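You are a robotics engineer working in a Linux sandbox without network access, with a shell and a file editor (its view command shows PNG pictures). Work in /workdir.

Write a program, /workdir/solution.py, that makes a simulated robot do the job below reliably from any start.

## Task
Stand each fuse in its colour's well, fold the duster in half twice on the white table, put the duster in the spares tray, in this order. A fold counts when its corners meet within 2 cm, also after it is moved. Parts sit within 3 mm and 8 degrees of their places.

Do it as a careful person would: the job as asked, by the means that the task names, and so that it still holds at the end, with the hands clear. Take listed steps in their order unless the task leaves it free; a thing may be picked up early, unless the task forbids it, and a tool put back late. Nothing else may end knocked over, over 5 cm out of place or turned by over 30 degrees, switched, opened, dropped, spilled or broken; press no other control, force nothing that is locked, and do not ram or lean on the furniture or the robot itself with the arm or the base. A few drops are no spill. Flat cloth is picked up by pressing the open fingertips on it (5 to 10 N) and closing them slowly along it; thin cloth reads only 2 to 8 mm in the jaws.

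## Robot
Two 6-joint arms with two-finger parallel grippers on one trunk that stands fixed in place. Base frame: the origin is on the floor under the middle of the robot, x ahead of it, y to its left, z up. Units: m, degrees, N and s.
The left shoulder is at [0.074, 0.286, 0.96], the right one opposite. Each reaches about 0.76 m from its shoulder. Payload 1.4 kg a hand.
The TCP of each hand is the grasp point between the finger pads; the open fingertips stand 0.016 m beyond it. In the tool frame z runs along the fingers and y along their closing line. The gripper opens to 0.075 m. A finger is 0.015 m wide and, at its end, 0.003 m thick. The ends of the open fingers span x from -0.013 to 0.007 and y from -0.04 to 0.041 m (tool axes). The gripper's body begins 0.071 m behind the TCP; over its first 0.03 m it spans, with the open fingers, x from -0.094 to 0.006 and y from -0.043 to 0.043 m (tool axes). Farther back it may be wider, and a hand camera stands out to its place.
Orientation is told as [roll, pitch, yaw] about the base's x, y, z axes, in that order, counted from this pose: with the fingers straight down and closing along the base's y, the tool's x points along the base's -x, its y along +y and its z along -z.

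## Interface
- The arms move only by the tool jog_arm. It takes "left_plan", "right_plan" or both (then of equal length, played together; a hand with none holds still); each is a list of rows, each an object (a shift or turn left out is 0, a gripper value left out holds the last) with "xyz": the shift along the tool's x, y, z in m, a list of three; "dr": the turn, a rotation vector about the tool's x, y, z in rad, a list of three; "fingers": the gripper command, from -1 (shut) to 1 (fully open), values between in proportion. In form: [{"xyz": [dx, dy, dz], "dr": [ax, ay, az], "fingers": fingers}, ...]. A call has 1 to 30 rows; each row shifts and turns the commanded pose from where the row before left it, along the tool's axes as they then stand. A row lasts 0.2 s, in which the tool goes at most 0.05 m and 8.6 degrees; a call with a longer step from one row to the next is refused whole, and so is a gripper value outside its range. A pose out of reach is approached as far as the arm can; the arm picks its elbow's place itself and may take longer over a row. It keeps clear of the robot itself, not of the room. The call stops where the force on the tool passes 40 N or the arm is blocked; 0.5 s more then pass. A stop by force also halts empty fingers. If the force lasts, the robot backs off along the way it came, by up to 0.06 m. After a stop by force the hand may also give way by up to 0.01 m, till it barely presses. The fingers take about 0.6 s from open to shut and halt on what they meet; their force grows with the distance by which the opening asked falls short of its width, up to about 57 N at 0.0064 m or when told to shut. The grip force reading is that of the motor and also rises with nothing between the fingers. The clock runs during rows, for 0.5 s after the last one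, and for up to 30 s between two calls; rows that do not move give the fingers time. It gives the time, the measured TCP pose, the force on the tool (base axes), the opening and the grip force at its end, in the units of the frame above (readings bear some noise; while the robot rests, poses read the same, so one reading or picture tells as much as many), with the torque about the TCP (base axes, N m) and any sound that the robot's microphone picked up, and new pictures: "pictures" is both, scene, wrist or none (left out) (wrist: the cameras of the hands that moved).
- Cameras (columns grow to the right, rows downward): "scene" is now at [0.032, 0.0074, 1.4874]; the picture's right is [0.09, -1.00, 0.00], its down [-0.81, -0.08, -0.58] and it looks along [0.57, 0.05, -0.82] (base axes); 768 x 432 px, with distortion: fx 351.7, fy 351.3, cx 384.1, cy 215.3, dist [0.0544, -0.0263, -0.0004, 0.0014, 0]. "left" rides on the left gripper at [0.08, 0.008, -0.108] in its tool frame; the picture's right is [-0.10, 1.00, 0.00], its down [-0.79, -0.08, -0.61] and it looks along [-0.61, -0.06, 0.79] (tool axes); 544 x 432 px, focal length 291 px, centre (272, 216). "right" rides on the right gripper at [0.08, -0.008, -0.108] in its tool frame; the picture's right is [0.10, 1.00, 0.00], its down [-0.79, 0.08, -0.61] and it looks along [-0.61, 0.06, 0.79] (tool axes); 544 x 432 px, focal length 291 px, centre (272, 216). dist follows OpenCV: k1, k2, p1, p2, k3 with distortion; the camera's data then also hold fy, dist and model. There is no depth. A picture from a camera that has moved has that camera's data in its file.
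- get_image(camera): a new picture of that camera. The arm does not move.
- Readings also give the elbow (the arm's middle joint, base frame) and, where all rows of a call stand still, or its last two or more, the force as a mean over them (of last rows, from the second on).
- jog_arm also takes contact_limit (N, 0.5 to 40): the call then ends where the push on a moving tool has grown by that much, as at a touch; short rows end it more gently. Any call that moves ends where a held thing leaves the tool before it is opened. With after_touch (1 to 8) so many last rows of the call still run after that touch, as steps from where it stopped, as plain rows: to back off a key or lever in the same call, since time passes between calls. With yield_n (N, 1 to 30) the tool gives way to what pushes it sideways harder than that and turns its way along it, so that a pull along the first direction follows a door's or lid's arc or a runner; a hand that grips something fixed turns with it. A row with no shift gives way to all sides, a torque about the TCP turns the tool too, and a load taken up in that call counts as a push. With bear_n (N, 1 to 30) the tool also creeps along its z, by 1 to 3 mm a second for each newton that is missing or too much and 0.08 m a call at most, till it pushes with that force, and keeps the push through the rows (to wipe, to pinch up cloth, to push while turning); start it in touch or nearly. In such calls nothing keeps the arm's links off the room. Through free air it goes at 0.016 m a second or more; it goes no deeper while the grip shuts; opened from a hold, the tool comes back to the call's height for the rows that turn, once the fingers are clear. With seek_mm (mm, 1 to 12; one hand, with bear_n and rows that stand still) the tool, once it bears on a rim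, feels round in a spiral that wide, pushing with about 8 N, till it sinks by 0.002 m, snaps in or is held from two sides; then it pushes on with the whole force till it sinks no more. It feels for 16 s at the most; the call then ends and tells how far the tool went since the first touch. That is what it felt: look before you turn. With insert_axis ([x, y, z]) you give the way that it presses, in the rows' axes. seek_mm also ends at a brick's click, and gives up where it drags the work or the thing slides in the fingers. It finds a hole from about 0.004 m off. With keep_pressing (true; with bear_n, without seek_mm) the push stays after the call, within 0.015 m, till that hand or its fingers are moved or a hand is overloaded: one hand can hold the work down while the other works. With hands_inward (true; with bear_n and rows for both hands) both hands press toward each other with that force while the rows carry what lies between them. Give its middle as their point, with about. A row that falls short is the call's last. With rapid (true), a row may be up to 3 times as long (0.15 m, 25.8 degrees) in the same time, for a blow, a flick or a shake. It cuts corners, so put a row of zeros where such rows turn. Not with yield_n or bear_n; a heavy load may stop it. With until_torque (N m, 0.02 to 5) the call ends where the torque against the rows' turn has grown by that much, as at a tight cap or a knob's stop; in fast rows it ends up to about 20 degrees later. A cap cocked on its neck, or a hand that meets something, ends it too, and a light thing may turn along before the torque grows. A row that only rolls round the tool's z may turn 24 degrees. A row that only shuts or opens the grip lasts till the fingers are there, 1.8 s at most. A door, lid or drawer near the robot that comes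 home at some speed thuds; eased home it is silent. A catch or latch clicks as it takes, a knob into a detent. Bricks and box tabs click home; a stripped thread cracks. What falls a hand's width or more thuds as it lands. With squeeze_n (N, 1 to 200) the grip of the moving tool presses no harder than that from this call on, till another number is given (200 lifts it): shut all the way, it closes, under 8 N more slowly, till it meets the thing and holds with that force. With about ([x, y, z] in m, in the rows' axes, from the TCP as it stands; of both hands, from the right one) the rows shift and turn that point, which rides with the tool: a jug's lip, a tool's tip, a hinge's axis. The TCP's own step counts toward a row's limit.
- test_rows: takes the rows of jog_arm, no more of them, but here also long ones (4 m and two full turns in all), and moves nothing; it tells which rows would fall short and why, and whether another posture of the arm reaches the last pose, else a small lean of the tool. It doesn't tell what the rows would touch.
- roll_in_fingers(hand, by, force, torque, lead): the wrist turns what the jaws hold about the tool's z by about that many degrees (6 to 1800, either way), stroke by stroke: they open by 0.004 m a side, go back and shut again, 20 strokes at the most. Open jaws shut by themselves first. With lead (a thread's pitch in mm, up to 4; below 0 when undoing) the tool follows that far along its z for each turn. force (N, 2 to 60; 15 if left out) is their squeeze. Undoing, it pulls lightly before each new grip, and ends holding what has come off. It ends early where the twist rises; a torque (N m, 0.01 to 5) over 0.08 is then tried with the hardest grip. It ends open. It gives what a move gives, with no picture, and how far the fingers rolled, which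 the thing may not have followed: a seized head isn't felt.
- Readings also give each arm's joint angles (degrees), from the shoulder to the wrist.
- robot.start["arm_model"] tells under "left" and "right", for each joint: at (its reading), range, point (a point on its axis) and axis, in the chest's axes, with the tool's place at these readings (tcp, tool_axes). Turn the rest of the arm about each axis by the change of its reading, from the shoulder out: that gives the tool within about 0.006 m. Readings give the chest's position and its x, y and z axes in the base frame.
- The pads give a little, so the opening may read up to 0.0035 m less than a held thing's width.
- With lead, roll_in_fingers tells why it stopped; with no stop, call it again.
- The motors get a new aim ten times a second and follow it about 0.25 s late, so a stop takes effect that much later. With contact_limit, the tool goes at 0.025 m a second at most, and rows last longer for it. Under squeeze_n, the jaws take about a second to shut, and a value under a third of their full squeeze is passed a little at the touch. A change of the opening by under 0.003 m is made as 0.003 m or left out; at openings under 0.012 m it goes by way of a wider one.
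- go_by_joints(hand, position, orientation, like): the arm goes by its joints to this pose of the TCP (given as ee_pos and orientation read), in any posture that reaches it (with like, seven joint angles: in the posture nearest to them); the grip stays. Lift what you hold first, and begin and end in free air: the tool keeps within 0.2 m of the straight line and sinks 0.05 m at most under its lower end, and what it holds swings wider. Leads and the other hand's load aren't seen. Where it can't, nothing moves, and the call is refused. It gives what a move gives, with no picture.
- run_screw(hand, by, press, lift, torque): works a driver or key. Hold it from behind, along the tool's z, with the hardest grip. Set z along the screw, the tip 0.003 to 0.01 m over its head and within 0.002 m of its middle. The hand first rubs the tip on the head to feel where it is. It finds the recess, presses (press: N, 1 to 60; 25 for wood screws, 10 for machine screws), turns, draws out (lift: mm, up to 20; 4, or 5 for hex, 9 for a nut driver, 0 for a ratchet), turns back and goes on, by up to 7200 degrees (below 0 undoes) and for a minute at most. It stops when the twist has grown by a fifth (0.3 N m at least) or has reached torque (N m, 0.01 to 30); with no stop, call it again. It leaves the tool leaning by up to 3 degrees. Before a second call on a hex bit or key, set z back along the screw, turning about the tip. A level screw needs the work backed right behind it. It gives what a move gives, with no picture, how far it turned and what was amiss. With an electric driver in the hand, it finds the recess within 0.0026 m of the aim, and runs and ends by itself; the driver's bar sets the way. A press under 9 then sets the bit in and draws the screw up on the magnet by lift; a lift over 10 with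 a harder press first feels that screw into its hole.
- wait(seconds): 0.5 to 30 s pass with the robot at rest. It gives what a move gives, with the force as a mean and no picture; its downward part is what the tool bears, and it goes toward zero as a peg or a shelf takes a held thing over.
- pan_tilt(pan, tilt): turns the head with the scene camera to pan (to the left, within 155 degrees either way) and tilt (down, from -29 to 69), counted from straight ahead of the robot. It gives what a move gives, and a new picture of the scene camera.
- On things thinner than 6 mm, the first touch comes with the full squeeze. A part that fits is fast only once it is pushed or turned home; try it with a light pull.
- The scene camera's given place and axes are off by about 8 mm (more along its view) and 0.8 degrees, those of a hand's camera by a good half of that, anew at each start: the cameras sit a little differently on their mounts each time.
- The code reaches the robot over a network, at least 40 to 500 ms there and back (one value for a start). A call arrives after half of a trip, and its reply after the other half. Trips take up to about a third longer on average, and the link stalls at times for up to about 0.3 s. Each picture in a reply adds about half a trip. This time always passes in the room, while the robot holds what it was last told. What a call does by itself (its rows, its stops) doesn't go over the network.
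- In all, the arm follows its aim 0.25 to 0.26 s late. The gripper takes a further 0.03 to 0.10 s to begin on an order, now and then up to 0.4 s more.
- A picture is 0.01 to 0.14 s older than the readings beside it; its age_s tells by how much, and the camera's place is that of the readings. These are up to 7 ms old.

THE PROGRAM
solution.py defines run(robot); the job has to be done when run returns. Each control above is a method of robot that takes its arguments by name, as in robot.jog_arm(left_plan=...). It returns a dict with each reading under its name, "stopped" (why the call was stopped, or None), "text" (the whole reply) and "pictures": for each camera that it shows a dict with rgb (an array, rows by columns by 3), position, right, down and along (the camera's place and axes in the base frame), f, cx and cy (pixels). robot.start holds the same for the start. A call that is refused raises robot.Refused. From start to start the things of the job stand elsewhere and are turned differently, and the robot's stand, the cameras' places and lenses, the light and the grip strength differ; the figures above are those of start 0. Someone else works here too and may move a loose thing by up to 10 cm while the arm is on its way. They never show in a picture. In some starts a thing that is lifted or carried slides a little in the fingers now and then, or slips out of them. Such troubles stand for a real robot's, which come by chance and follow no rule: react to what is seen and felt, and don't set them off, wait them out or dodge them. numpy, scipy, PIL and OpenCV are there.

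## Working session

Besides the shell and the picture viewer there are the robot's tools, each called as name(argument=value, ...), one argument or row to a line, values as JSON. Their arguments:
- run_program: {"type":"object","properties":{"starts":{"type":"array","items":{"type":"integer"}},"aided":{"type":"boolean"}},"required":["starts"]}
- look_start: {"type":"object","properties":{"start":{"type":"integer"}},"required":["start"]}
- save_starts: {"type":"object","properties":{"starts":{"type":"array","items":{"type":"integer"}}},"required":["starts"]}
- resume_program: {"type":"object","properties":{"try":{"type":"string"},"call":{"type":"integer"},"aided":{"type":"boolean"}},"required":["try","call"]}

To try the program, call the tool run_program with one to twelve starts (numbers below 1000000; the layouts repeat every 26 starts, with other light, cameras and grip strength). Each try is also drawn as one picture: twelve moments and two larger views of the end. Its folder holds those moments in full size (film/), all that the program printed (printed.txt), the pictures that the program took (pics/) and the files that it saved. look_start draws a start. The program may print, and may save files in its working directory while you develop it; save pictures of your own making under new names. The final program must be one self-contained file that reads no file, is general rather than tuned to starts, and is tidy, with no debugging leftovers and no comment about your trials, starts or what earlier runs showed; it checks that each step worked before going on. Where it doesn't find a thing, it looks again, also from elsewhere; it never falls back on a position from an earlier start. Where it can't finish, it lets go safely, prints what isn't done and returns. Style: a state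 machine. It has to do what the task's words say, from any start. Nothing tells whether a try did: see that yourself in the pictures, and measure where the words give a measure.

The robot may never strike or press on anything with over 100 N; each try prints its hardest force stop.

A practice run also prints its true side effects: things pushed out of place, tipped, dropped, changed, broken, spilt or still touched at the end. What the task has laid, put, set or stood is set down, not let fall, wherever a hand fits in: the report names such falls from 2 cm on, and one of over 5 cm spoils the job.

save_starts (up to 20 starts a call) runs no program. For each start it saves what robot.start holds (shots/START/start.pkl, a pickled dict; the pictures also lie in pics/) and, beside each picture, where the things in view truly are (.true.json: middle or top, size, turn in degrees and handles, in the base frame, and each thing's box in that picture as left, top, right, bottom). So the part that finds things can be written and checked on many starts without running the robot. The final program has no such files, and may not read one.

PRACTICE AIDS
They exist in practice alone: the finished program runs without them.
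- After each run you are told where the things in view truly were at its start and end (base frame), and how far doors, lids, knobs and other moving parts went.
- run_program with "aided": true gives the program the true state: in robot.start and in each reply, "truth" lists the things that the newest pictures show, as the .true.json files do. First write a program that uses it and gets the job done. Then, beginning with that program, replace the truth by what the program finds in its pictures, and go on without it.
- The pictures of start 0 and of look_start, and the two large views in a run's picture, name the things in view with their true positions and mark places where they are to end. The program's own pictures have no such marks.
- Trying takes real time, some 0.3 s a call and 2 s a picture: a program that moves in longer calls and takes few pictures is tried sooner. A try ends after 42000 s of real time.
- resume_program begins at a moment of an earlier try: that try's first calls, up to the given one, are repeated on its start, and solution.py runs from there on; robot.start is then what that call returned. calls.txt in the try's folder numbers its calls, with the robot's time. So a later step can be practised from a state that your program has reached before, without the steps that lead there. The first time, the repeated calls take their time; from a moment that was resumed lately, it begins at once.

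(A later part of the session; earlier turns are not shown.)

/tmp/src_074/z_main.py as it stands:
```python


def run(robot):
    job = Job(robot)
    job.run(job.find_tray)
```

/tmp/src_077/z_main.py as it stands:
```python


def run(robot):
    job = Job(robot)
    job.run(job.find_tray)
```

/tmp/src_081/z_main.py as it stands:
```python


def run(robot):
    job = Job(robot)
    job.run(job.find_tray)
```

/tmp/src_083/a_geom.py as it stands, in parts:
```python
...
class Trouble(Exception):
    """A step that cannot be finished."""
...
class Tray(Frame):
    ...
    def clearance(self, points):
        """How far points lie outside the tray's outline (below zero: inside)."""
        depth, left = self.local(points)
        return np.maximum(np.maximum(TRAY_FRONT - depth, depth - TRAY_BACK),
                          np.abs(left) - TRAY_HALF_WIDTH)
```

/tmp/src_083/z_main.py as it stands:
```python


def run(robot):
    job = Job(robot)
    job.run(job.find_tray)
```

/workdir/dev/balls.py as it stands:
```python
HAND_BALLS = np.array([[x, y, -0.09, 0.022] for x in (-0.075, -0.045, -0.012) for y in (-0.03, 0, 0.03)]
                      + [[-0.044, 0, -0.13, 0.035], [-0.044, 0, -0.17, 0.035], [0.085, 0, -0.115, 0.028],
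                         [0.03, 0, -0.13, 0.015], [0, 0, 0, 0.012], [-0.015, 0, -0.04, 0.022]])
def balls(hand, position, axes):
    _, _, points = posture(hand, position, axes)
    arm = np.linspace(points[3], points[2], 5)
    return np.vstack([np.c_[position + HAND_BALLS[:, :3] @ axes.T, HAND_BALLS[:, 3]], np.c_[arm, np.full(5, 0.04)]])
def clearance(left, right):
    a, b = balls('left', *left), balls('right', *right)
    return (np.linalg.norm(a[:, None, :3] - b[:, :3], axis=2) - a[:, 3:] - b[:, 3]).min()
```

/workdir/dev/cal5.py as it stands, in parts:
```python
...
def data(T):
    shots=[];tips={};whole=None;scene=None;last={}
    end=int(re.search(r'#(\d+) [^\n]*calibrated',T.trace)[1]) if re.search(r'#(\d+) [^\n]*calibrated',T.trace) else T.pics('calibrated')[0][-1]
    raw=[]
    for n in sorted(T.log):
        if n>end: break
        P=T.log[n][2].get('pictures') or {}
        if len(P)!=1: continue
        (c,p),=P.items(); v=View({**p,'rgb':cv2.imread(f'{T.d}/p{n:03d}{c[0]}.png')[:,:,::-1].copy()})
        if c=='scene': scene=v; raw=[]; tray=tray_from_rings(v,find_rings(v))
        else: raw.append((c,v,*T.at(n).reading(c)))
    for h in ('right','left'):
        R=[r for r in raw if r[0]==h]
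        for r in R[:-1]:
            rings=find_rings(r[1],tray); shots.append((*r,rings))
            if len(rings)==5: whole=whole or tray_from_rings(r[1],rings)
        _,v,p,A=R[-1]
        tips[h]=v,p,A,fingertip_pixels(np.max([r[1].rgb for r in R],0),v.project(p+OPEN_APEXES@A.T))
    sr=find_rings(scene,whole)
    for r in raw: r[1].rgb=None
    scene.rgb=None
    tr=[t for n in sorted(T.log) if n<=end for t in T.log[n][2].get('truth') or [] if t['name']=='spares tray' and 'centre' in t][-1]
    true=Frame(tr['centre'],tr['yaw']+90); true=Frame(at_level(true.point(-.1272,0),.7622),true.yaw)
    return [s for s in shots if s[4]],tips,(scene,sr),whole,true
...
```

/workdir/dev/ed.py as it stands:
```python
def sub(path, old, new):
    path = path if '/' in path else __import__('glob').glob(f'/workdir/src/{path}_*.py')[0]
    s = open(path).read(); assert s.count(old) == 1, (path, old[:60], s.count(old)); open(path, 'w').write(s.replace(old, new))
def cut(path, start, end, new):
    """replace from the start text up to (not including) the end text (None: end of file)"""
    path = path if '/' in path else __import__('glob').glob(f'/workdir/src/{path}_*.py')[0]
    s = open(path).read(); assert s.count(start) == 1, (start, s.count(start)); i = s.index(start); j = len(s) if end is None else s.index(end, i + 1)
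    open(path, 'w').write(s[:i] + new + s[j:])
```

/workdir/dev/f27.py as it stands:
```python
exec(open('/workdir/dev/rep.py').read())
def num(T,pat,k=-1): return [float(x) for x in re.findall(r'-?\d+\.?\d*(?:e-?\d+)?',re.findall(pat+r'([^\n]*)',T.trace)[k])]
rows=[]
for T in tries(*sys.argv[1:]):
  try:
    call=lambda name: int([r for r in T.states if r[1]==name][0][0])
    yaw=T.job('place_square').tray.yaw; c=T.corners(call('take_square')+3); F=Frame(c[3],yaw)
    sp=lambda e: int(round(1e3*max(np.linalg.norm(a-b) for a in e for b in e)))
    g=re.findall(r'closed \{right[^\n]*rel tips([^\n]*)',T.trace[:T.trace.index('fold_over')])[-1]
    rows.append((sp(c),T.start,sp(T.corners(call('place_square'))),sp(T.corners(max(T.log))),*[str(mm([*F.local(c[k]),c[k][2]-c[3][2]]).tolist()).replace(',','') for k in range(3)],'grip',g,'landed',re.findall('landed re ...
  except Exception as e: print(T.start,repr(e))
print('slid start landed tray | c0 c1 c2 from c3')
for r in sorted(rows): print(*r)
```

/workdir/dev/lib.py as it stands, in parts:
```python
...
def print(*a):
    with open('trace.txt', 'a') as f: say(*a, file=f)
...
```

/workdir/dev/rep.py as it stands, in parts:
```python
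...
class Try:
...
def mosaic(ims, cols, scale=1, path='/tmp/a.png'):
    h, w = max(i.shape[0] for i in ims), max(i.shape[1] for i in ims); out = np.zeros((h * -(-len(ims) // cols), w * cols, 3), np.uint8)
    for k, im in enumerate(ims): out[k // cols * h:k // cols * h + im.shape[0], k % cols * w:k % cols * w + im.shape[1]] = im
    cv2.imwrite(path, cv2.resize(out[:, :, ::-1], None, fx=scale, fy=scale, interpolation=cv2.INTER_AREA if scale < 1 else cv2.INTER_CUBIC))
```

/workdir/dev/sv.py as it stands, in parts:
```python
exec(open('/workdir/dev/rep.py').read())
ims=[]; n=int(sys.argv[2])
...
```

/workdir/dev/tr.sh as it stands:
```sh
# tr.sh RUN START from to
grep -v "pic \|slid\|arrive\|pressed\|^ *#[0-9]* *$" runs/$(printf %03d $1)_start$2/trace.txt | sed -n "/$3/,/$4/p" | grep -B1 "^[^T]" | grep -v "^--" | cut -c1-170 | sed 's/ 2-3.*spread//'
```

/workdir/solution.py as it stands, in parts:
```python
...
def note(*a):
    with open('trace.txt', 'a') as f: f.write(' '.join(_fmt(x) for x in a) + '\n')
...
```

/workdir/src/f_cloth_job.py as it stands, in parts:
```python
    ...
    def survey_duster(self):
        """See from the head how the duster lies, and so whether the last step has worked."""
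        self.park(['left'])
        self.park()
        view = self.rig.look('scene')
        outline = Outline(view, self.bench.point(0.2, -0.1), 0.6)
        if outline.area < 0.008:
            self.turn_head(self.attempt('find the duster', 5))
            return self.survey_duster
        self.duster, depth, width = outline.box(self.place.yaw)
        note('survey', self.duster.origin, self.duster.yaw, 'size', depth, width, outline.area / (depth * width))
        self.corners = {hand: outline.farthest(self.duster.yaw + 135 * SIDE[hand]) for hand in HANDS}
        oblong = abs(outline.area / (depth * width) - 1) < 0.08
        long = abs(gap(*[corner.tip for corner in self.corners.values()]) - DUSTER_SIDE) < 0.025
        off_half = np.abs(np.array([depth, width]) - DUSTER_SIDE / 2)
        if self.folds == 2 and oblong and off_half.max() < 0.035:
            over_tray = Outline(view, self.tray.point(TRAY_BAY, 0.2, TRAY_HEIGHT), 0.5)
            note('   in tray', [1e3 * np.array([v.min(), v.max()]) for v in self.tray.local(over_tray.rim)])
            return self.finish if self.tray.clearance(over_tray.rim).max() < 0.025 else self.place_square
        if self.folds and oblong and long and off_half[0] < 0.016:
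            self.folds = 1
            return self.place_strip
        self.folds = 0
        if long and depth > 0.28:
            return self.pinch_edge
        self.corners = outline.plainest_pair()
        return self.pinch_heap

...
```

```bash
cd /workdir && cat > /tmp/e.py <<'EOF'
from ed import *
sub('f', """            return self.finish if self.tray.clearance(over_tray.rim).max() < 0.025 else self.place_square
""", """            outside = self.tray.clearance(over_tray.rim)
            if outside.mean() < 0 and outside.max() > 0.025:
                raise Trouble('the duster hangs over the rim of the tray')
            return self.finish if outside.mean() < 0 else self.place_square
""")
EOF
PYTHONPATH=dev python /tmp/e.py && python dev/build.py extra=w2 && V=0 python dev/mock.py 3 c | tail -3
```

```text
2064 lines
The job is done.
time 17.86984634399414
```

run_program(
  starts=[1260,1261,1262,1263,1264,1265,1266,1267,1268,1269,1270,1271],
  aided=true,
)

```text
start 1260: the program ran to its end; ended at 436 s after 260 calls; force stops 0; side effects: none; picture: runs/099_start1260/film.png
truly, at the start (base frame, m): green spare fuse middle [0.278, -0.248, 0.769], turned -93.0 degrees; red spare fuse middle [0.289, -0.133, 0.769], turned -97.0 degrees; blue spare fuse middle [0.327, -0.425, 0.769], turned -71.0 degrees; yellow spare fuse middle [0.294, -0.201, 0.769], turned -89.0 degrees; white spare fuse middle [0.289, -0.311, 0.769], turned -88.0 degrees; duster middle [0.431, 0.251, 0.762], its own corners [[0.367, 0.334, 0.741], [0.355, 0.205, 0.768], [0.417, 0.148, 0.741], [0.533, 0.374, 0.741]], 29% lying open; white table top [0.499, 0.047, 0.74], turned -80.0 degrees; spares tray top [0.545, -0.249, 0.744], turned -80.0 degrees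; spares tray middle [0.514, -0.254, 0.755], turned -80.0 degrees
truly, at the end (base frame, m): green spare fuse middle [0.372, -0.175, 0.773], turned -133.0 degrees; red spare fuse middle [0.38, -0.226, 0.773], turned -127.0 degrees; blue spare fuse middle [0.388, -0.275, 0.773], turned -71.0 degrees; yellow spare fuse middle [0.398, -0.326, 0.773], turned -108.0 degrees; white spare fuse middle [0.406, -0.377, 0.773], turned -118.0 degrees; duster middle [0.539, -0.25, 0.749], its own corners [[0.436, -0.182, 0.747], [0.44, -0.179, 0.747], [0.435, -0.182, 0.753], [0.438, -0.183, 0.745]], 26% lying open; white table top [0.499, 0.047, 0.74], turned -80.0 degrees; spares tray top [0.545, -0.249, 0.744], turned -80.0 degrees; spares tray middle [0.514, -0.254, 0.755], turned -80.0 degrees
The job is done.

start 1261: the program ran to its end; ended at 658 s after 321 calls; force stops 0; side effects: none; picture: runs/099_start1261/film.png
truly, at the start (base frame, m): green spare fuse middle [0.347, -0.313, 0.769], turned -78.0 degrees; red spare fuse middle [0.381, -0.116, 0.769], turned -55.0 degrees; blue spare fuse middle [0.384, -0.422, 0.769], turned -68.0 degrees; yellow spare fuse middle [0.3, -0.123, 0.769], turned -52.0 degrees; white spare fuse middle [0.33, -0.269, 0.769], turned -44.0 degrees; duster middle [0.439, 0.206, 0.762], its own corners [[0.367, 0.283, 0.741], [0.368, 0.153, 0.768], [0.435, 0.103, 0.741], [0.528, 0.339, 0.741]], 29% lying open; white table top [0.527, 0.011, 0.74], turned -75.0 degrees; spares tray top [0.603, -0.28, 0.744], turned -75.0 degrees; spares tray middle [0.573, -0.288, 0.755], turned -75.0 degrees
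truly, at the end (base frame, m): green spare fuse middle [0.423, -0.224, 0.773], turned -38.0 degrees; red spare fuse middle [0.436, -0.272, 0.773], turned -45.0 degrees; blue spare fuse middle [0.45, -0.322, 0.773], turned -68.0 degrees; yellow spare fuse middle [0.463, -0.371, 0.773], turned -42.0 degrees; white spare fuse middle [0.477, -0.421, 0.773], turned -44.0 degrees; duster middle [0.602, -0.289, 0.749], its own corners [[0.527, -0.193, 0.747], [0.527, -0.198, 0.748], [0.525, -0.197, 0.75], [0.525, -0.191, 0.745]], 26% lying open; white table top [0.527, 0.011, 0.74], turned -75.0 degrees; spares tray top [0.603, -0.28, 0.744], turned -75.0 degrees; spares tray middle [0.573, -0.288, 0.755], turned -75.0 degrees
The job is done.

start 1262: the program ran to its end; ended at 463 s after 275 calls; force stops 0; side effects: none; picture: runs/099_start1262/film.png
truly, at the start (base frame, m): green spare fuse middle [0.334, -0.312, 0.769], turned -83.0 degrees; red spare fuse middle [0.346, -0.11, 0.769], turned -68.0 degrees; blue spare fuse middle [0.347, -0.473, 0.769], turned -62.0 degrees; yellow spare fuse middle [0.302, -0.183, 0.769], turned -58.0 degrees; white spare fuse middle [0.328, -0.248, 0.769], turned -64.0 degrees; duster middle [0.449, 0.201, 0.762], its own corners [[0.383, 0.283, 0.741], [0.373, 0.154, 0.768], [0.437, 0.098, 0.741], [0.548, 0.327, 0.741]], 29% lying open; white table top [0.521, -0.001, 0.74], turned -79.0 degrees; spares tray top [0.574, -0.296, 0.744], turned -79.0 degrees; spares tray middle [0.543, -0.302, 0.755], turned -79.0 degrees
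truly, at the end (base frame, m): green spare fuse middle [0.399, -0.226, 0.773], turned -83.0 degrees; red spare fuse middle [0.408, -0.276, 0.773], turned -68.0 degrees; blue spare fuse middle [0.418, -0.327, 0.773], turned -63.0 degrees; yellow spare fuse middle [0.428, -0.376, 0.773], turned -58.0 degrees; white spare fuse middle [0.438, -0.427, 0.773], turned -64.0 degrees; duster middle [0.569, -0.304, 0.749], its own corners [[0.481, -0.221, 0.746], [0.477, -0.221, 0.748], [0.475, -0.223, 0.754], [0.483, -0.22, 0.745]], 26% lying open; white table top [0.521, -0.001, 0.74], turned -79.0 degrees; spares tray top [0.574, -0.296, 0.744], turned -79.0 degrees; spares tray middle [0.543, -0.302, 0.755], turned -79.0 degrees
The job is done.

start 1263: the program ran to its end; ended at 518 s after 308 calls; force stops 0; side effects: none; picture: runs/099_start1263/film.png
truly, at the start (base frame, m): green spare fuse middle [0.32, -0.288, 0.769], turned -56.0 degrees; red spare fuse middle [0.3, -0.082, 0.769], turned -102.0 degrees; blue spare fuse middle [0.361, -0.422, 0.769], turned -104.0 degrees; yellow spare fuse middle [0.318, -0.231, 0.769], turned -62.0 degrees; white spare fuse middle [0.347, -0.367, 0.769], turned -88.0 degrees; duster middle [0.415, 0.23, 0.762], its own corners [[0.344, 0.307, 0.741], [0.344, 0.177, 0.768], [0.411, 0.127, 0.741], [0.504, 0.363, 0.741]], 29% lying open; white table top [0.503, 0.034, 0.74], turned -75.0 degrees; spares tray top [0.578, -0.256, 0.744], turned -75.0 degrees; spares tray middle [0.548, -0.264, 0.755], turned -75.0 degrees
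truly, at the end (base frame, m): green spare fuse middle [0.398, -0.199, 0.773], turned -56.0 degrees; red spare fuse middle [0.411, -0.249, 0.773], turned -102.0 degrees; blue spare fuse middle [0.425, -0.298, 0.773], turned -104.0 degrees; yellow spare fuse middle [0.438, -0.347, 0.773], turned -62.0 degrees; white spare fuse middle [0.452, -0.397, 0.773], turned -88.0 degrees; duster middle [0.576, -0.27, 0.749], its own corners [[0.495, -0.179, 0.747], [0.489, -0.185, 0.747], [0.489, -0.183, 0.754], [0.492, -0.184, 0.745]], 26% lying open; white table top [0.503, 0.034, 0.74], turned -75.0 degrees; spares tray top [0.578, -0.256, 0.744], turned -75.0 degrees; spares tray middle [0.548, -0.264, 0.755], turned -75.0 degrees
The job is done.

start 1264: the program ran to its end; ended at 482 s after 292 calls; force stops 0; side effects: none; picture: runs/099_start1264/film.png
truly, at the start (base frame, m): green spare fuse middle [0.306, -0.284, 0.769], turned -70.0 degrees; red spare fuse middle [0.279, -0.124, 0.769], turned -102.0 degrees; blue spare fuse middle [0.499, -0.452, 0.769], turned -71.0 degrees; yellow spare fuse middle [0.332, -0.216, 0.769], turned -81.0 degrees; white spare fuse middle [0.342, -0.345, 0.769], turned -86.0 degrees; duster middle [0.42, 0.24, 0.762], its own corners [[0.349, 0.317, 0.741], [0.347, 0.187, 0.768], [0.414, 0.136, 0.741], [0.51, 0.371, 0.741]], 29% lying open; white table top [0.505, 0.043, 0.74], turned -75.0 degrees; spares tray top [0.576, -0.249, 0.744], turned -75.0 degrees; spares tray middle [0.546, -0.257, 0.755], turned -75.0 degrees
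truly, at the end (base frame, m): green spare fuse middle [0.397, -0.189, 0.773], turned -69.0 degrees; red spare fuse middle [0.411, -0.239, 0.773], turned -136.0 degrees; blue spare fuse middle [0.422, -0.289, 0.773], turned -68.0 degrees; yellow spare fuse middle [0.436, -0.337, 0.773], turned -81.0 degrees; white spare fuse middle [0.448, -0.387, 0.773], turned -86.0 degrees; duster middle [0.576, -0.262, 0.749], its own corners [[0.485, -0.182, 0.748], [0.477, -0.186, 0.748], [0.476, -0.187, 0.749], [0.482, -0.184, 0.748]], 26% lying open; white table top [0.505, 0.043, 0.74], turned -75.0 degrees; spares tray top [0.576, -0.249, 0.744], turned -75.0 degrees; spares tray middle [0.546, -0.257, 0.755], turned -75.0 degrees
The job is done.

start 1265: the program ran to its end; ended at 566 s after 315 calls; force stops 0; side effects: none; picture: runs/099_start1265/film.png
truly, at the start (base frame, m): green spare fuse middle [0.344, -0.306, 0.769], turned -85.0 degrees; red spare fuse middle [0.368, -0.11, 0.769], turned -98.0 degrees; blue spare fuse middle [0.382, -0.433, 0.769], turned -71.0 degrees; yellow spare fuse middle [0.324, -0.259, 0.769], turned -60.0 degrees; white spare fuse middle [0.365, -0.375, 0.769], turned -80.0 degrees; duster middle [0.441, 0.207, 0.762], its own corners [[0.371, 0.285, 0.741], [0.369, 0.155, 0.768], [0.436, 0.104, 0.741], [0.532, 0.338, 0.741]], 29% lying open; white table top [0.526, 0.01, 0.74], turned -76.0 degrees; spares tray top [0.597, -0.282, 0.744], turned -76.0 degrees; spares tray middle [0.567, -0.29, 0.755], turned -76.0 degrees
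truly, at the end (base frame, m): green spare fuse middle [0.418, -0.222, 0.773], turned -46.0 degrees; red spare fuse middle [0.43, -0.271, 0.773], turned -98.0 degrees; blue spare fuse middle [0.444, -0.321, 0.773], turned -71.0 degrees; yellow spare fuse middle [0.457, -0.37, 0.773], turned -60.0 degrees; white spare fuse middle [0.47, -0.42, 0.773], turned -80.0 degrees; duster middle [0.593, -0.293, 0.751], its own corners [[0.512, -0.198, 0.745], [0.51, -0.206, 0.748], [0.519, -0.208, 0.748], [0.51, -0.216, 0.747]], 24% lying open; white table top [0.526, 0.01, 0.74], turned -76.0 degrees; spares tray top [0.597, -0.282, 0.744], turned -76.0 degrees; spares tray middle [0.567, -0.29, 0.755], turned -76.0 degrees
The job is done.

start 1266: the program ran to its end; ended at 530 s after 271 calls; force stops 0; side effects: none; picture: runs/099_start1266/film.png
truly, at the start (base frame, m): green spare fuse middle [0.299, -0.283, 0.769], turned -80.0 degrees; red spare fuse middle [0.252, -0.119, 0.769], turned -88.0 degrees; blue spare fuse middle [0.326, -0.393, 0.769], turned -78.0 degrees; yellow spare fuse middle [0.278, -0.201, 0.769], turned -99.0 degrees; white spare fuse middle [0.311, -0.342, 0.769], turned -83.0 degrees; duster middle [0.422, 0.238, 0.762], its own corners [[0.356, 0.319, 0.741], [0.347, 0.189, 0.768], [0.411, 0.135, 0.741], [0.52, 0.364, 0.741]], 29% lying open; white table top [0.496, 0.036, 0.74], turned -79.0 degrees; spares tray top [0.551, -0.259, 0.744], turned -79.0 degrees; spares tray middle [0.521, -0.265, 0.755], turned -79.0 degrees
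truly, at the end (base frame, m): green spare fuse middle [0.376, -0.189, 0.773], turned -81.0 degrees; red spare fuse middle [0.386, -0.24, 0.773], turned -137.0 degrees; blue spare fuse middle [0.396, -0.29, 0.773], turned -38.0 degrees; yellow spare fuse middle [0.406, -0.34, 0.773], turned -128.0 degrees; white spare fuse middle [0.417, -0.391, 0.773], turned -83.0 degrees; duster middle [0.545, -0.261, 0.749], its own corners [[0.451, -0.183, 0.747], [0.455, -0.18, 0.747], [0.45, -0.182, 0.754], [0.45, -0.185, 0.745]], 25% lying open; white table top [0.496, 0.036, 0.74], turned -79.0 degrees; spares tray top [0.551, -0.259, 0.744], turned -79.0 degrees; spares tray middle [0.521, -0.265, 0.755], turned -79.0 degrees
The job is done.

start 1267: the program ran to its end; ended at 481 s after 281 calls; force stops 0; side effects: none; picture: runs/099_start1267/film.png
truly, at the start (base frame, m): green spare fuse middle [0.291, -0.306, 0.769], turned -87.0 degrees; red spare fuse middle [0.353, -0.138, 0.769], turned -96.0 degrees; blue spare fuse middle [0.422, -0.507, 0.769], turned -84.0 degrees; yellow spare fuse middle [0.283, -0.181, 0.769], turned -100.0 degrees; white spare fuse middle [0.318, -0.396, 0.769], turned -75.0 degrees; duster middle [0.466, 0.178, 0.762], its own corners [[0.407, 0.265, 0.741], [0.388, 0.136, 0.768], [0.448, 0.077, 0.741], [0.573, 0.297, 0.741]], 29% lying open; white table top [0.525, -0.028, 0.74], turned -83.0 degrees; spares tray top [0.558, -0.326, 0.744], turned -83.0 degrees; spares tray middle [0.527, -0.33, 0.755], turned -83.0 degrees
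truly, at the end (base frame, m): green spare fuse middle [0.388, -0.244, 0.773], turned -88.0 degrees; red spare fuse middle [0.395, -0.295, 0.773], turned -95.0 degrees; blue spare fuse middle [0.402, -0.346, 0.773], turned -84.0 degrees; yellow spare fuse middle [0.408, -0.396, 0.773], turned -99.0 degrees; white spare fuse middle [0.414, -0.448, 0.773], turned -73.0 degrees; duster middle [0.551, -0.345, 0.751], its own corners [[0.482, -0.249, 0.746], [0.488, -0.236, 0.745], [0.484, -0.243, 0.75], [0.484, -0.246, 0.745]], 25% lying open; white table top [0.525, -0.028, 0.74], turned -83.0 degrees; spares tray top [0.558, -0.326, 0.744], turned -83.0 degrees; spares tray middle [0.527, -0.33, 0.755], turned -83.0 degrees
The job is done.

start 1268: the program ran to its end; ended at 494 s after 281 calls; force stops 0; side effects: none; picture: runs/099_start1268/film.png
truly, at the start (base frame, m): green spare fuse middle [0.308, -0.295, 0.769], turned -72.0 degrees; red spare fuse middle [0.418, -0.094, 0.769], turned -107.0 degrees; blue spare fuse middle [0.345, -0.399, 0.769], turned -73.0 degrees; yellow spare fuse middle [0.317, -0.187, 0.769], turned -72.0 degrees; white spare fuse middle [0.325, -0.34, 0.769], turned -91.0 degrees; duster middle [0.437, 0.219, 0.762], its own corners [[0.37, 0.3, 0.741], [0.363, 0.17, 0.768], [0.428, 0.116, 0.741], [0.533, 0.347, 0.741]], 29% lying open; white table top [0.515, 0.019, 0.74], turned -78.0 degrees; spares tray top [0.575, -0.275, 0.744], turned -78.0 degrees; spares tray middle [0.545, -0.281, 0.755], turned -78.0 degrees
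truly, at the end (base frame, m): green spare fuse middle [0.398, -0.209, 0.773], turned -72.0 degrees; red spare fuse middle [0.41, -0.258, 0.773], turned -108.0 degrees; blue spare fuse middle [0.42, -0.308, 0.773], turned -72.0 degrees; yellow spare fuse middle [0.431, -0.359, 0.773], turned -72.0 degrees; white spare fuse middle [0.442, -0.408, 0.773], turned -51.0 degrees; duster middle [0.572, -0.286, 0.749], its own corners [[0.474, -0.212, 0.753], [0.484, -0.204, 0.751], [0.481, -0.207, 0.758], [0.475, -0.213, 0.751]], 25% lying open; white table top [0.515, 0.019, 0.74], turned -78.0 degrees; spares tray top [0.575, -0.275, 0.744], turned -78.0 degrees; spares tray middle [0.545, -0.281, 0.755], turned -78.0 degrees
The job is done.

start 1269: the program ran to its end; ended at 541 s after 258 calls; force stops 0; side effects: none; picture: runs/099_start1269/film.png
truly, at the start (base frame, m): green spare fuse middle [0.276, -0.317, 0.769], turned -78.0 degrees; red spare fuse middle [0.29, -0.129, 0.769], turned -100.0 degrees; blue spare fuse middle [0.366, -0.521, 0.769], turned -104.0 degrees; yellow spare fuse middle [0.236, -0.159, 0.769], turned -85.0 degrees; white spare fuse middle [0.257, -0.412, 0.769], turned -71.0 degrees; duster middle [0.447, 0.17, 0.762], its own corners [[0.39, 0.258, 0.741], [0.367, 0.13, 0.768], [0.424, 0.069, 0.741], [0.558, 0.285, 0.741]], 29% lying open; white table top [0.497, -0.039, 0.74], turned -85.0 degrees; spares tray top [0.519, -0.338, 0.744], turned -85.0 degrees; spares tray middle [0.488, -0.341, 0.755], turned -85.0 degrees
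truly, at the end (base frame, m): green spare fuse middle [0.353, -0.249, 0.773], turned -128.0 degrees; red spare fuse middle [0.357, -0.301, 0.773], turned -140.0 degrees; blue spare fuse middle [0.362, -0.352, 0.773], turned -104.0 degrees; yellow spare fuse middle [0.365, -0.403, 0.773], turned -155.0 degrees; white spare fuse middle [0.37, -0.454, 0.773], turned -133.0 degrees; duster middle [0.516, -0.341, 0.749], its own corners [[0.415, -0.27, 0.746], [0.421, -0.268, 0.748], [0.418, -0.268, 0.749], [0.416, -0.269, 0.745]], 26% lying open; white table top [0.497, -0.039, 0.74], turned -85.0 degrees; spares tray top [0.519, -0.338, 0.744], turned -85.0 degrees; spares tray middle [0.488, -0.341, 0.755], turned -85.0 degrees
The job is done.

start 1270: the program ran to its end; ended at 689 s after 313 calls; force stops 0; side effects: none; picture: runs/099_start1270/film.png
truly, at the start (base frame, m): green spare fuse middle [0.356, -0.258, 0.769], turned -73.0 degrees; red spare fuse middle [0.36, -0.096, 0.769], turned -88.0 degrees; blue spare fuse middle [0.412, -0.395, 0.769], turned -78.0 degrees; yellow spare fuse middle [0.344, -0.151, 0.769], turned -85.0 degrees; white spare fuse middle [0.382, -0.335, 0.769], turned -79.0 degrees; duster middle [0.438, 0.271, 0.762], its own corners [[0.364, 0.345, 0.741], [0.368, 0.215, 0.768], [0.437, 0.167, 0.741], [0.523, 0.406, 0.741]], 29% lying open; white table top [0.531, 0.077, 0.74], turned -73.0 degrees; spares tray top [0.614, -0.211, 0.744], turned -73.0 degrees; spares tray middle [0.584, -0.22, 0.755], turned -73.0 degrees
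truly, at the end (base frame, m): green spare fuse middle [0.433, -0.16, 0.773], turned -62.0 degrees; red spare fuse middle [0.449, -0.208, 0.773], turned -91.0 degrees; blue spare fuse middle [0.463, -0.258, 0.773], turned -67.0 degrees; yellow spare fuse middle [0.477, -0.307, 0.773], turned -85.0 degrees; white spare fuse middle [0.493, -0.356, 0.773], turned -70.0 degrees; duster middle [0.606, -0.214, 0.751], its own corners [[0.538, -0.114, 0.748], [0.541, -0.112, 0.748], [0.541, -0.111, 0.754], [0.534, -0.115, 0.745]], 25% lying open; white table top [0.531, 0.077, 0.74], turned -73.0 degrees; spares tray top [0.614, -0.211, 0.744], turned -73.0 degrees; spares tray middle [0.584, -0.22, 0.755], turned -73.0 degrees
The job is done.

start 1271: the program ran to its end; ended at 565 s after 312 calls; force stops 0; side effects: none; picture: runs/099_start1271/film.png
truly, at the start (base frame, m): green spare fuse middle [0.413, -0.256, 0.769], turned -87.0 degrees; red spare fuse middle [0.463, -0.034, 0.769], turned -60.0 degrees; blue spare fuse middle [0.441, -0.379, 0.769], turned -74.0 degrees; yellow spare fuse middle [0.423, -0.125, 0.769], turned -63.0 degrees; white spare fuse middle [0.44, -0.297, 0.769], turned -100.0 degrees; duster middle [0.571, 0.246, 0.762], its own corners [[0.508, 0.33, 0.741], [0.493, 0.201, 0.768], [0.555, 0.144, 0.741], [0.674, 0.368, 0.741]], 29% lying open; white table top [0.636, 0.041, 0.74], turned -81.0 degrees; spares tray top [0.677, -0.256, 0.744], turned -81.0 degrees
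truly, at the end (base frame, m): green spare fuse middle [0.505, -0.179, 0.773], turned -93.0 degrees; red spare fuse middle [0.514, -0.229, 0.773], turned -60.0 degrees; blue spare fuse middle [0.521, -0.28, 0.773], turned -73.0 degrees; yellow spare fuse middle [0.53, -0.331, 0.773], turned -64.0 degrees; white spare fuse middle [0.537, -0.381, 0.773], turned -70.0 degrees; duster middle [0.676, -0.267, 0.748], its own corners [[0.592, -0.182, 0.747], [0.596, -0.174, 0.745], [0.593, -0.179, 0.756], [0.588, -0.178, 0.745]], 25% lying open; white table top [0.636, 0.041, 0.74], turned -81.0 degrees; spares tray top [0.677, -0.256, 0.744], turned -81.0 degrees; spares tray middle [0.647, -0.26, 0.755], turned -81.0 degrees
The job is done.
```

```bash
cd /workdir && R=$(ls runs | tail -1 | cut -c1-3); echo $R; python dev/f23.py $R; python dev/f27.py $R
```

```text
099
      d03 l03 d12 l12 first span jaw left scene n box end
099 1262 -6 3 2 7 -6 339 17 185 187 2 188 12
099 1267 -5 -3 5 5 -4 342 18 177 191 1 193 14
099 1268 -4 7 5 8 1 336 18 179 186 1 187 13
099 1260 -3 4 5 6 -3 345 18 180 188 1 189 9
099 1269 -2 1 4 7 -1 331 18 182 186 1 186 7
099 1261 0 0 6 8 1 340 18 184 191 4 189 8
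099 1265 2 30 -5 8 2 349 25 179 186 2 189 18
099 1266 3 4 -1 6 8 347 19 176 184 1 185 9
099 1264 3 3 0 10 6 334 16 178 184 1 184 10
099 1271 6 -4 1 9 8 335 18 177 188 2 187 12
099 1270 7 5 1 8 15 346 18 176 183 1 184 12
099 1263 16 0 1 11 22 338 16 178 185 2 185 10
{'d03': 1.0, 'l03': -0.03, 'd12': -0.48, 'l12': 0.76, 'first': 0.96, 'span': 0.04, 'jaw': -0.11, 'left': -0.51, 'scene': -0.51, 'n': 0.13, 'box': -0.56, 'end': -0.05}
[  1.4   4.2   1.9   7.8   4.  340.2  18.2 179.3 186.7   1.6 187.2  11.3] [6.2 8.4 3.1 1.7 7.9 5.5 2.2 2.8 2.5 0.9 2.4 3. ]
slid start landed tray | c0 c1 c2 from c3
8 1267 11 14 [-3 -3 1] [-2 -6 3] [-3 -4 6] grip  [[-30 -27 15] [-36 -30 16]] landed  [[-27 23 22] [-29 30 27]]
10 1260 10 9 [-3 4 1] [0 -5 4] [-5 -2 5] grip  [[-3 -34 1] [-11 -39 4]] landed  [[-1 16 10] [-5 27 18]]
10 1264 11 10 [3 1 0] [-6 -2 0] [-7 -2 1] grip  [[-5 -22 16] [-9 -27 16]] landed  [[-8 20 28] [-7 27 32]]
11 1261 11 8 [-1 0 2] [0 -10 3] [0 -7 5] grip  [[-10 -32 16] [-12 -36 16]] landed  [[-10 12 24] [-8 21 28]]
11 1269 11 7 [-2 2 2] [7 -4 3] [4 -3 5] grip  [[-13 -19 7] [-17 -24 8]] landed  [[-12 20 13] [-12 30 19]]
12 1266 13 9 [3 5 4] [9 5 4] [4 5 10] grip  [[-6 -36 7] [-11 -41 9]] landed  [[-4 14 15] [-6 24 20]]
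13 1263 13 10 [5 6 3] [0 -6 3] [1 -1 5] grip  [[-11 -28 14] [-12 -36 14]] landed  [[-10 1 24] [-8 12 28]]
14 1262 13 12 [-6 3 1] [-7 0 3] [-9 -1 10] grip  [[-6 -36 10] [-10 -42 10]] landed  [[-7 15 22] [-5 24 26]]
14 1271 14 12 [4 -6 2] [12 5 0] [7 -2 11] grip  [[-9 -24 22] [-17 -28 24]] landed  [[-9 30 27] [-13 37 34]]
17 1268 17 13 [-1 3 2] [13 11 -2] [8 10 6] grip  [[-7 -27 2] [-16 -33 6]] landed  [[-7 31 12] [-14 39 22]]
17 1270 18 12 [5 4 4] [7 6 4] [7 11 10] grip  [[-5 -30 7] [-6 -37 7]] landed  [[-6 19 20] [-4 31 24]]
29 1265 29 18 [3 29 -1] [3 22 4] [9 19 1] grip  [[-22 -22 7] [-10 -31 6]] landed  [[-16 40 23] [-7 44 18]]
```

```bash
cd /workdir && cp -r src /tmp/src_099; sh dev/tr.sh 099 1265 pinch_edge place_strip | cut -c1-220 | head -80; cat dev/rep.py | head -60
```

```text
"""Offline access to a try: T = Try(run, start); T.view(n), T.corners(n), T.tips(hand, n), T.job(state)"""
import glob, re, pickle, sys, os
src = ''.join(open(f).read() for f in sorted(glob.glob('/workdir/src/[a-y]_*.py'))) + open('/workdir/dev/wrap.py').read()
exec(src, globals())
def note(*a): pass
class Try:
    def __init__(s, run, start):
        s.d = f'/workdir/runs/{int(run):03d}_start{start}'; s.start = start; s.run = run
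        s.log = pickle.load(open(s.d + '/log.pkl', 'rb')); s.trace = open(s.d + '/trace.txt').read(); s.lines = s.trace.split('\n')
        s.states = [l.split() for l in open(s.d + '/states.txt')]
        s.rig = Rig.__new__(Rig); s.rig.__dict__.update(_load(s.states[-1][2])[2])
    def job(s, name, k=0):
        j = Job.__new__(Job); j.__dict__.update(_load([r for r in s.states if r[1] == name][k][2])[1]); j.rig = s.rig; return j
    def at(s, n):
        r = {}
        for k in range(max(1, n - 6), n + 1): r.update(s.log.get(k, (0, 0, {}))[2])
        s.rig.reply = r; return s.rig
    def view(s, n):
        (c, p), = s.log[n][2]['pictures'].items()
        v = View({**p, 'rgb': cv2.imread(f'{s.d}/p{n:03d}{c[0]}.png')[:, :, ::-1].copy()}); rig = s.at(n)
        return v.moved(rig.head_errors[:3], rig.head_errors[3:]) if c == 'scene' else rig.models[c].true_view(v, *rig.reading(c))
    def corners(s, n):
        for k in range(n, 0, -1):
            for t in s.log.get(k, (0, 0, {}))[2].get('truth') or []:
                if t['name'] == 'duster': return np.array(t['own_corners'])
    def pics(s, pattern, cam='', nth=0):
        """Pictures before and after the line."""
        i = [i for i, l in enumerate(s.lines) if re.search(pattern, l)][nth]
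        P = [(j, int(m[1])) for j, l in enumerate(s.lines) for m in [re.match(r'\s*#(\d+) pic ' + cam, l)] if m]
        return [n for j, n in P if j < i], [n for j, n in P if j > i]
def tries(*runs):
    for run in runs:
        for d in sorted(glob.glob(f'/workdir/runs/{int(run):03d}_start*'), key=lambda d: int(d.split('start')[-1])):
            if os.path.exists(d + '/log.pkl'): yield Try(run, int(d.split('start')[-1]))
mm = lambda v: np.round(1e3 * np.asarray(v, float)).astype(int)
def mosaic(ims, cols, scale=1, path='/tmp/a.png'):
    h, w = max(i.shape[0] for i in ims), max(i.shape[1] for i in ims); out = np.zeros((h * -(-len(ims) // cols), w * cols, 3), np.uint8)
    for k, im in enumerate(ims): out[k // cols * h:k // cols * h + im.shape[0], k % cols * w:k % cols * w + im.shape[1]] = im
    cv2.imwrite(path, cv2.resize(out[:, :, ::-1], None, fx=scale, fy=scale, interpolation=cv2.INTER_AREA if scale < 1 else cv2.INTER_CUBIC))dev/tr.sh: line 2: printf: 099: invalid octal number
grep: runs/000_start1265/trace.txt: No such file or directory
```

```bash
cd /workdir && sh dev/tr.sh 99 1265 pinch_edge place_strip | cut -c1-200 | head -90
```

```text
#164 t=315 pinch_edge
  corner left None
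  corner right ([321 -24.5 743.5], [-5 -7 0], 0, 0.9678)
#167 t=320 drop_step
#169 t=324 survey_duster
survey [0.332 -0.0186 0.7437] 3.873 size 0.3303 0.3739 0.9887
#172 t=330 pinch_edge
  corner left ([327.5 354.9 742], [-11 10 0], -15, 0.2069)
  corner right ([320.4 -24.6 743.5], [-6 -7 0], 0, 0.9705)
TRUTH [[580 390 12] [621 19 3] [341 1 6] [306 313 12]] top 19 | 0-3 [277 67 0] 1-2 [280 8 -3] 457
   closed {left: (2.7, 0, [-10 7 -0]), right: (1.8, 0, [-7 -9 0])}
#181 t=345 lift_edge
TRUTH [[491 421 11] [549 52 3] [340 33 152] [287 334 161]] top 171 | 0-3 [207 80 -150] 1-2 [210 12 -149] 440
#183 t=348 lay_half
TRUTH [[387 438 11] [349 68 1] [580 36 125] [523 372 115]] top 130 | 0-3 [-134 71 -104] 1-2 [-230 40 -124] 460
taut 350 (2.5, 1.8)
#187 t=359 fold_back
laid [0.3799 0.2512 0.7437] -8.359 0.3714 0.006342
TRUTH [[382 442 11] [349 71 1] [388 76 76] [438 409 83]] top 90 | 0-3 [-55 35 -72] 1-2 [-39 -4 -75] 373
  corner left ([384.8 439.2 742.6], [-33 7 0], 0, 0.5665)
  corner right ([347.1 66.8 744.2], [5 -3 0], 0, 0.7486)
TRUTH [[357 447 11] [337 74 1] [363 76 30] [365 419 34]] top 42 | 0-3 [-7 28 -23] 1-2 [-26 -1 -29] 374
   aimed {left: [407.7 408.3 765], right: [360.3 67 769.8]} 
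#195 t=370 check_crease
   crease left 0.19
   crease scene 0.1853
#197 t=370 lay_half
TRUTH [[385 449 4] [331 80 1] [574 31 110] [526 374 116]] top 132 | 0-3 [-138 80 -112] 1-2 [-241 57 -109] 471
taut 349 (2.5, 1.8)
#201 t=382 fold_back
laid [0.3694 0.261 0.7437] -10.3 0.369 0.002952
TRUTH [[380 452 5] [333 81 2] [372 82 72] [440 421 76]] top 84 | 0-3 [-59 33 -71] 1-2 [-39 0 -70] 376
  corner left ([384.9 448.7 742.6], [-29 8 0], 0, 0.6106)
  corner right ([331 76.3 744.2], [6 -5 0], 0, 0.7419)
TRUTH [[349 458 7] [322 85 2] [349 86 26] [373 435 34]] top 43 | 0-3 [-23 24 -27] 1-2 [-27 0 -24] 374
   aimed {left: [412.3 416.2 765.8], right: [344.9 76.1 765.5]} 
#209 t=394 check_crease
TRUTH [[349 458 7] [322 85 2] [348 85 26] [373 435 34]] top 43 | 0-3 [-23 24 -27] 1-2 [-26 1 -24] 374
   crease left 0.1792
   crease scene 0.1864
TRUTH [[348 454 3] [322 83 1] [328 76 11] [345 424 3]] top 18 | 0-3 [4 30 0] 1-2 [-6 7 -10] 379
#213 t=397 survey_duster
survey [0.3229 0.0757 0.7437] -6.25 size 0.1889 0.3792 1.01
#216 t=404 place_strip
```

```bash
cd /workdir && cat > /tmp/v.py <<'EOF'
exec(open('/workdir/dev/rep.py').read())
T=Try(99,1265)
ims=[]
for n in range(150,216):
    if n in T.log and T.log[n][2].get('pictures'):
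        c=list(T.log[n][2]['pictures'])[0]
        if c in('scene','left'):
            im=cv2.imread(f'{T.d}/p{n:03d}{c[0]}.png')[:,:,::-1].copy()
            if c=='scene': im=im[:,60:604].copy()
            cv2.putText(im,str(n),(5,25),0,0.8,(0,0,255),2); ims.append(im)
mosaic(ims[:9],3,0.8)
EOF
python /tmp/v.py; sh dev/tr.sh 99 1265 choose_places pinch_edge | cut -c1-200 | head -40
cat > /tmp/p.py <<'EOF'
import glob,re
for d in sorted(glob.glob('/workdir/runs/0[789]*_start*')):
    try: L=open(d+'/trace.txt').read().split('\n')
    except: continue
    out=[]
    for i,l in enumerate(L):
        if l.endswith('pinch_edge'):
            cs=[x for x in L[i+1:i+14] if x.startswith('  corner')][:2]
            out.append([ (re.search(r', ([-\d.]+), ([\d.]+)\)$',c).groups() if 'None' not in c else None) for c in cs])
    if any(c is None or float(c[1])<0.7 for o in out for c in o): print(d[14:],out)
EOF
python /tmp/p.py
```

```text
#126 t=211 choose_places
bench [0.3 0.18 0.7437] 2 [0.385 0.08 0.7437]
#126 t=211 survey_duster
TRUTH [[371 285 1] [369 155 28] [436 104 1] [532 338 1]] top 78 | 0-3 [-163 -47 0] 1-2 [-65 53 27] 253
survey [0.4158 0.094 0.7437] 14.44 size 0.2005 0.1752 1.085
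#127 t=211 pinch_heap
  corner left ([530.4 327.2 743.7], [-13 -3 0], 0, 0.7642)
  corner right ([442.8 101.5 743.7], [4 4 0], 9, 0.7012)
TRUTH [[371 285 1] [369 155 28] [435 106 11] [533 326 1]] top 77 | 0-3 [-163 -35 0] 1-2 [-64 51 17] 241
  #135 ! stopped in row 4 (right hand): the held thing left the tool; the commanded pose is now the measured one
TRUTH [[372 285 1] [369 155 29] [438 103 10] [528 316 1]] top 74 | 0-3 [-157 -26 0] 1-2 [-67 54 19] 231
   closed {left: (3, 0, [-7 -2 1]), right: (2.5, 22, [-4 -1 3])}
#137 t=236 lift_heap
TRUTH [[378 281 1] [353 152 8] [461 46 168] [460 330 151]] top 181 | 0-3 [-84 -46 -150] 1-2 [-104 110 -160] 300
#139 t=239 spread
TRUTH [[302 358 3] [385 19 2] [670 32 1] [666 386 4]] top 37 | 0-3 [-365 -15 -1] 1-2 [-285 -3 1] 492
#143 t=253 survey_duster
survey [0.3607 0.0351 0.7437] 0.924 size 0.3167 0.3464 1.032
#146 t=262 pinch_heap
  corner left ([307.5 348.8 740.9], [-7 -8 0], 0, 0.9285)
  corner right ([381 17.6 743], [-3 3 0], -3, 0.8511)
TRUTH [[309 351 19] [384 15 11] [677 35 5] [654 394 5]] top 30 | 0-3 [-346 -31 14] 1-2 [-294 -10 6] 485
   closed {left: (2.7, 0, [-3 -0 0]), right: (1.5, 0, [-7 -4 0])}
#155 t=289 lift_heap
TRUTH [[447 338 182] [476 46 172] [679 36 6] [654 394 4]] top 183 | 0-3 [-209 -49 178] 1-2 [-203 17 166] 425
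#157 t=292 spread
TRUTH [[590 384 14] [624 15 3] [326 -18 1] [311 322 1]] top 21 | 0-3 [281 52 13] 1-2 [299 23 2] 481
#161 t=305 survey_duster
survey [0.3313 -0.0187 0.7437] 3.873 size 0.3309 0.3739 0.9867
#164 t=315 pinch_edge
073_start794 [[('0', '0.9381'), ('18', '0.3122')]]
073_start799 [[('0', '0.9571'), ('18', '0.281')]]
081_start1061 [[('0', '0.9192'), ('18', '0.3995')]]
082_start1202 [[('0', '0.9648'), ('18', '0.3533')]]
099_start1265 [[None, ('0', '0.9678')], [('-15', '0.2069'), ('0', '0.9705')]]
```

View /tmp/a.png

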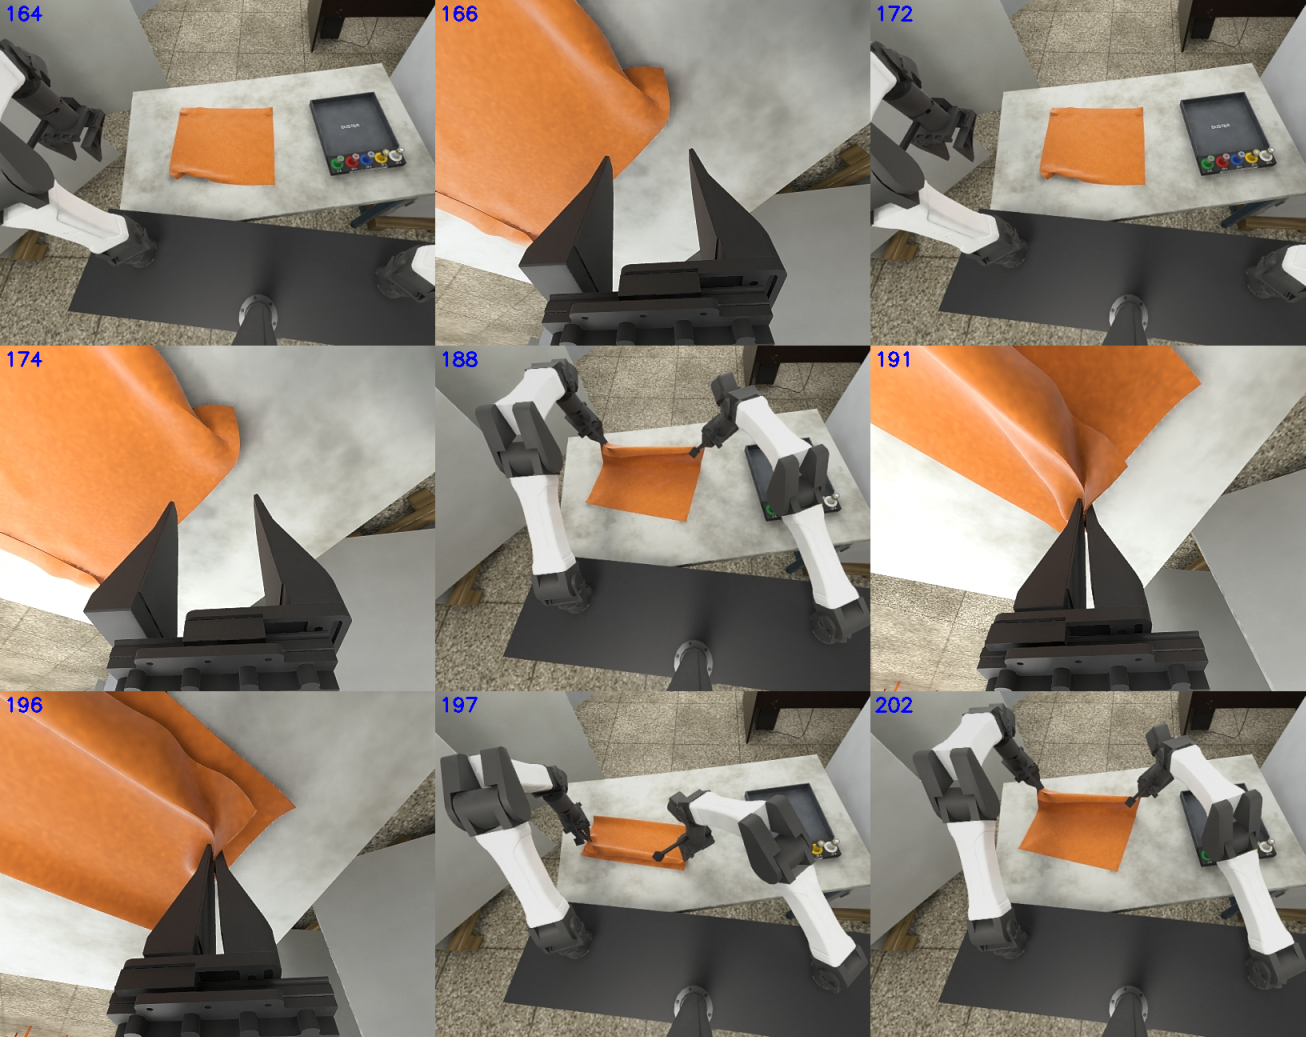

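```bash
cd /workdir && python dev/build.py final && awk 'length>110' solution.py | wc -l; grep -c "note(" solution.py
```

```text
1927 lines
0
0
```

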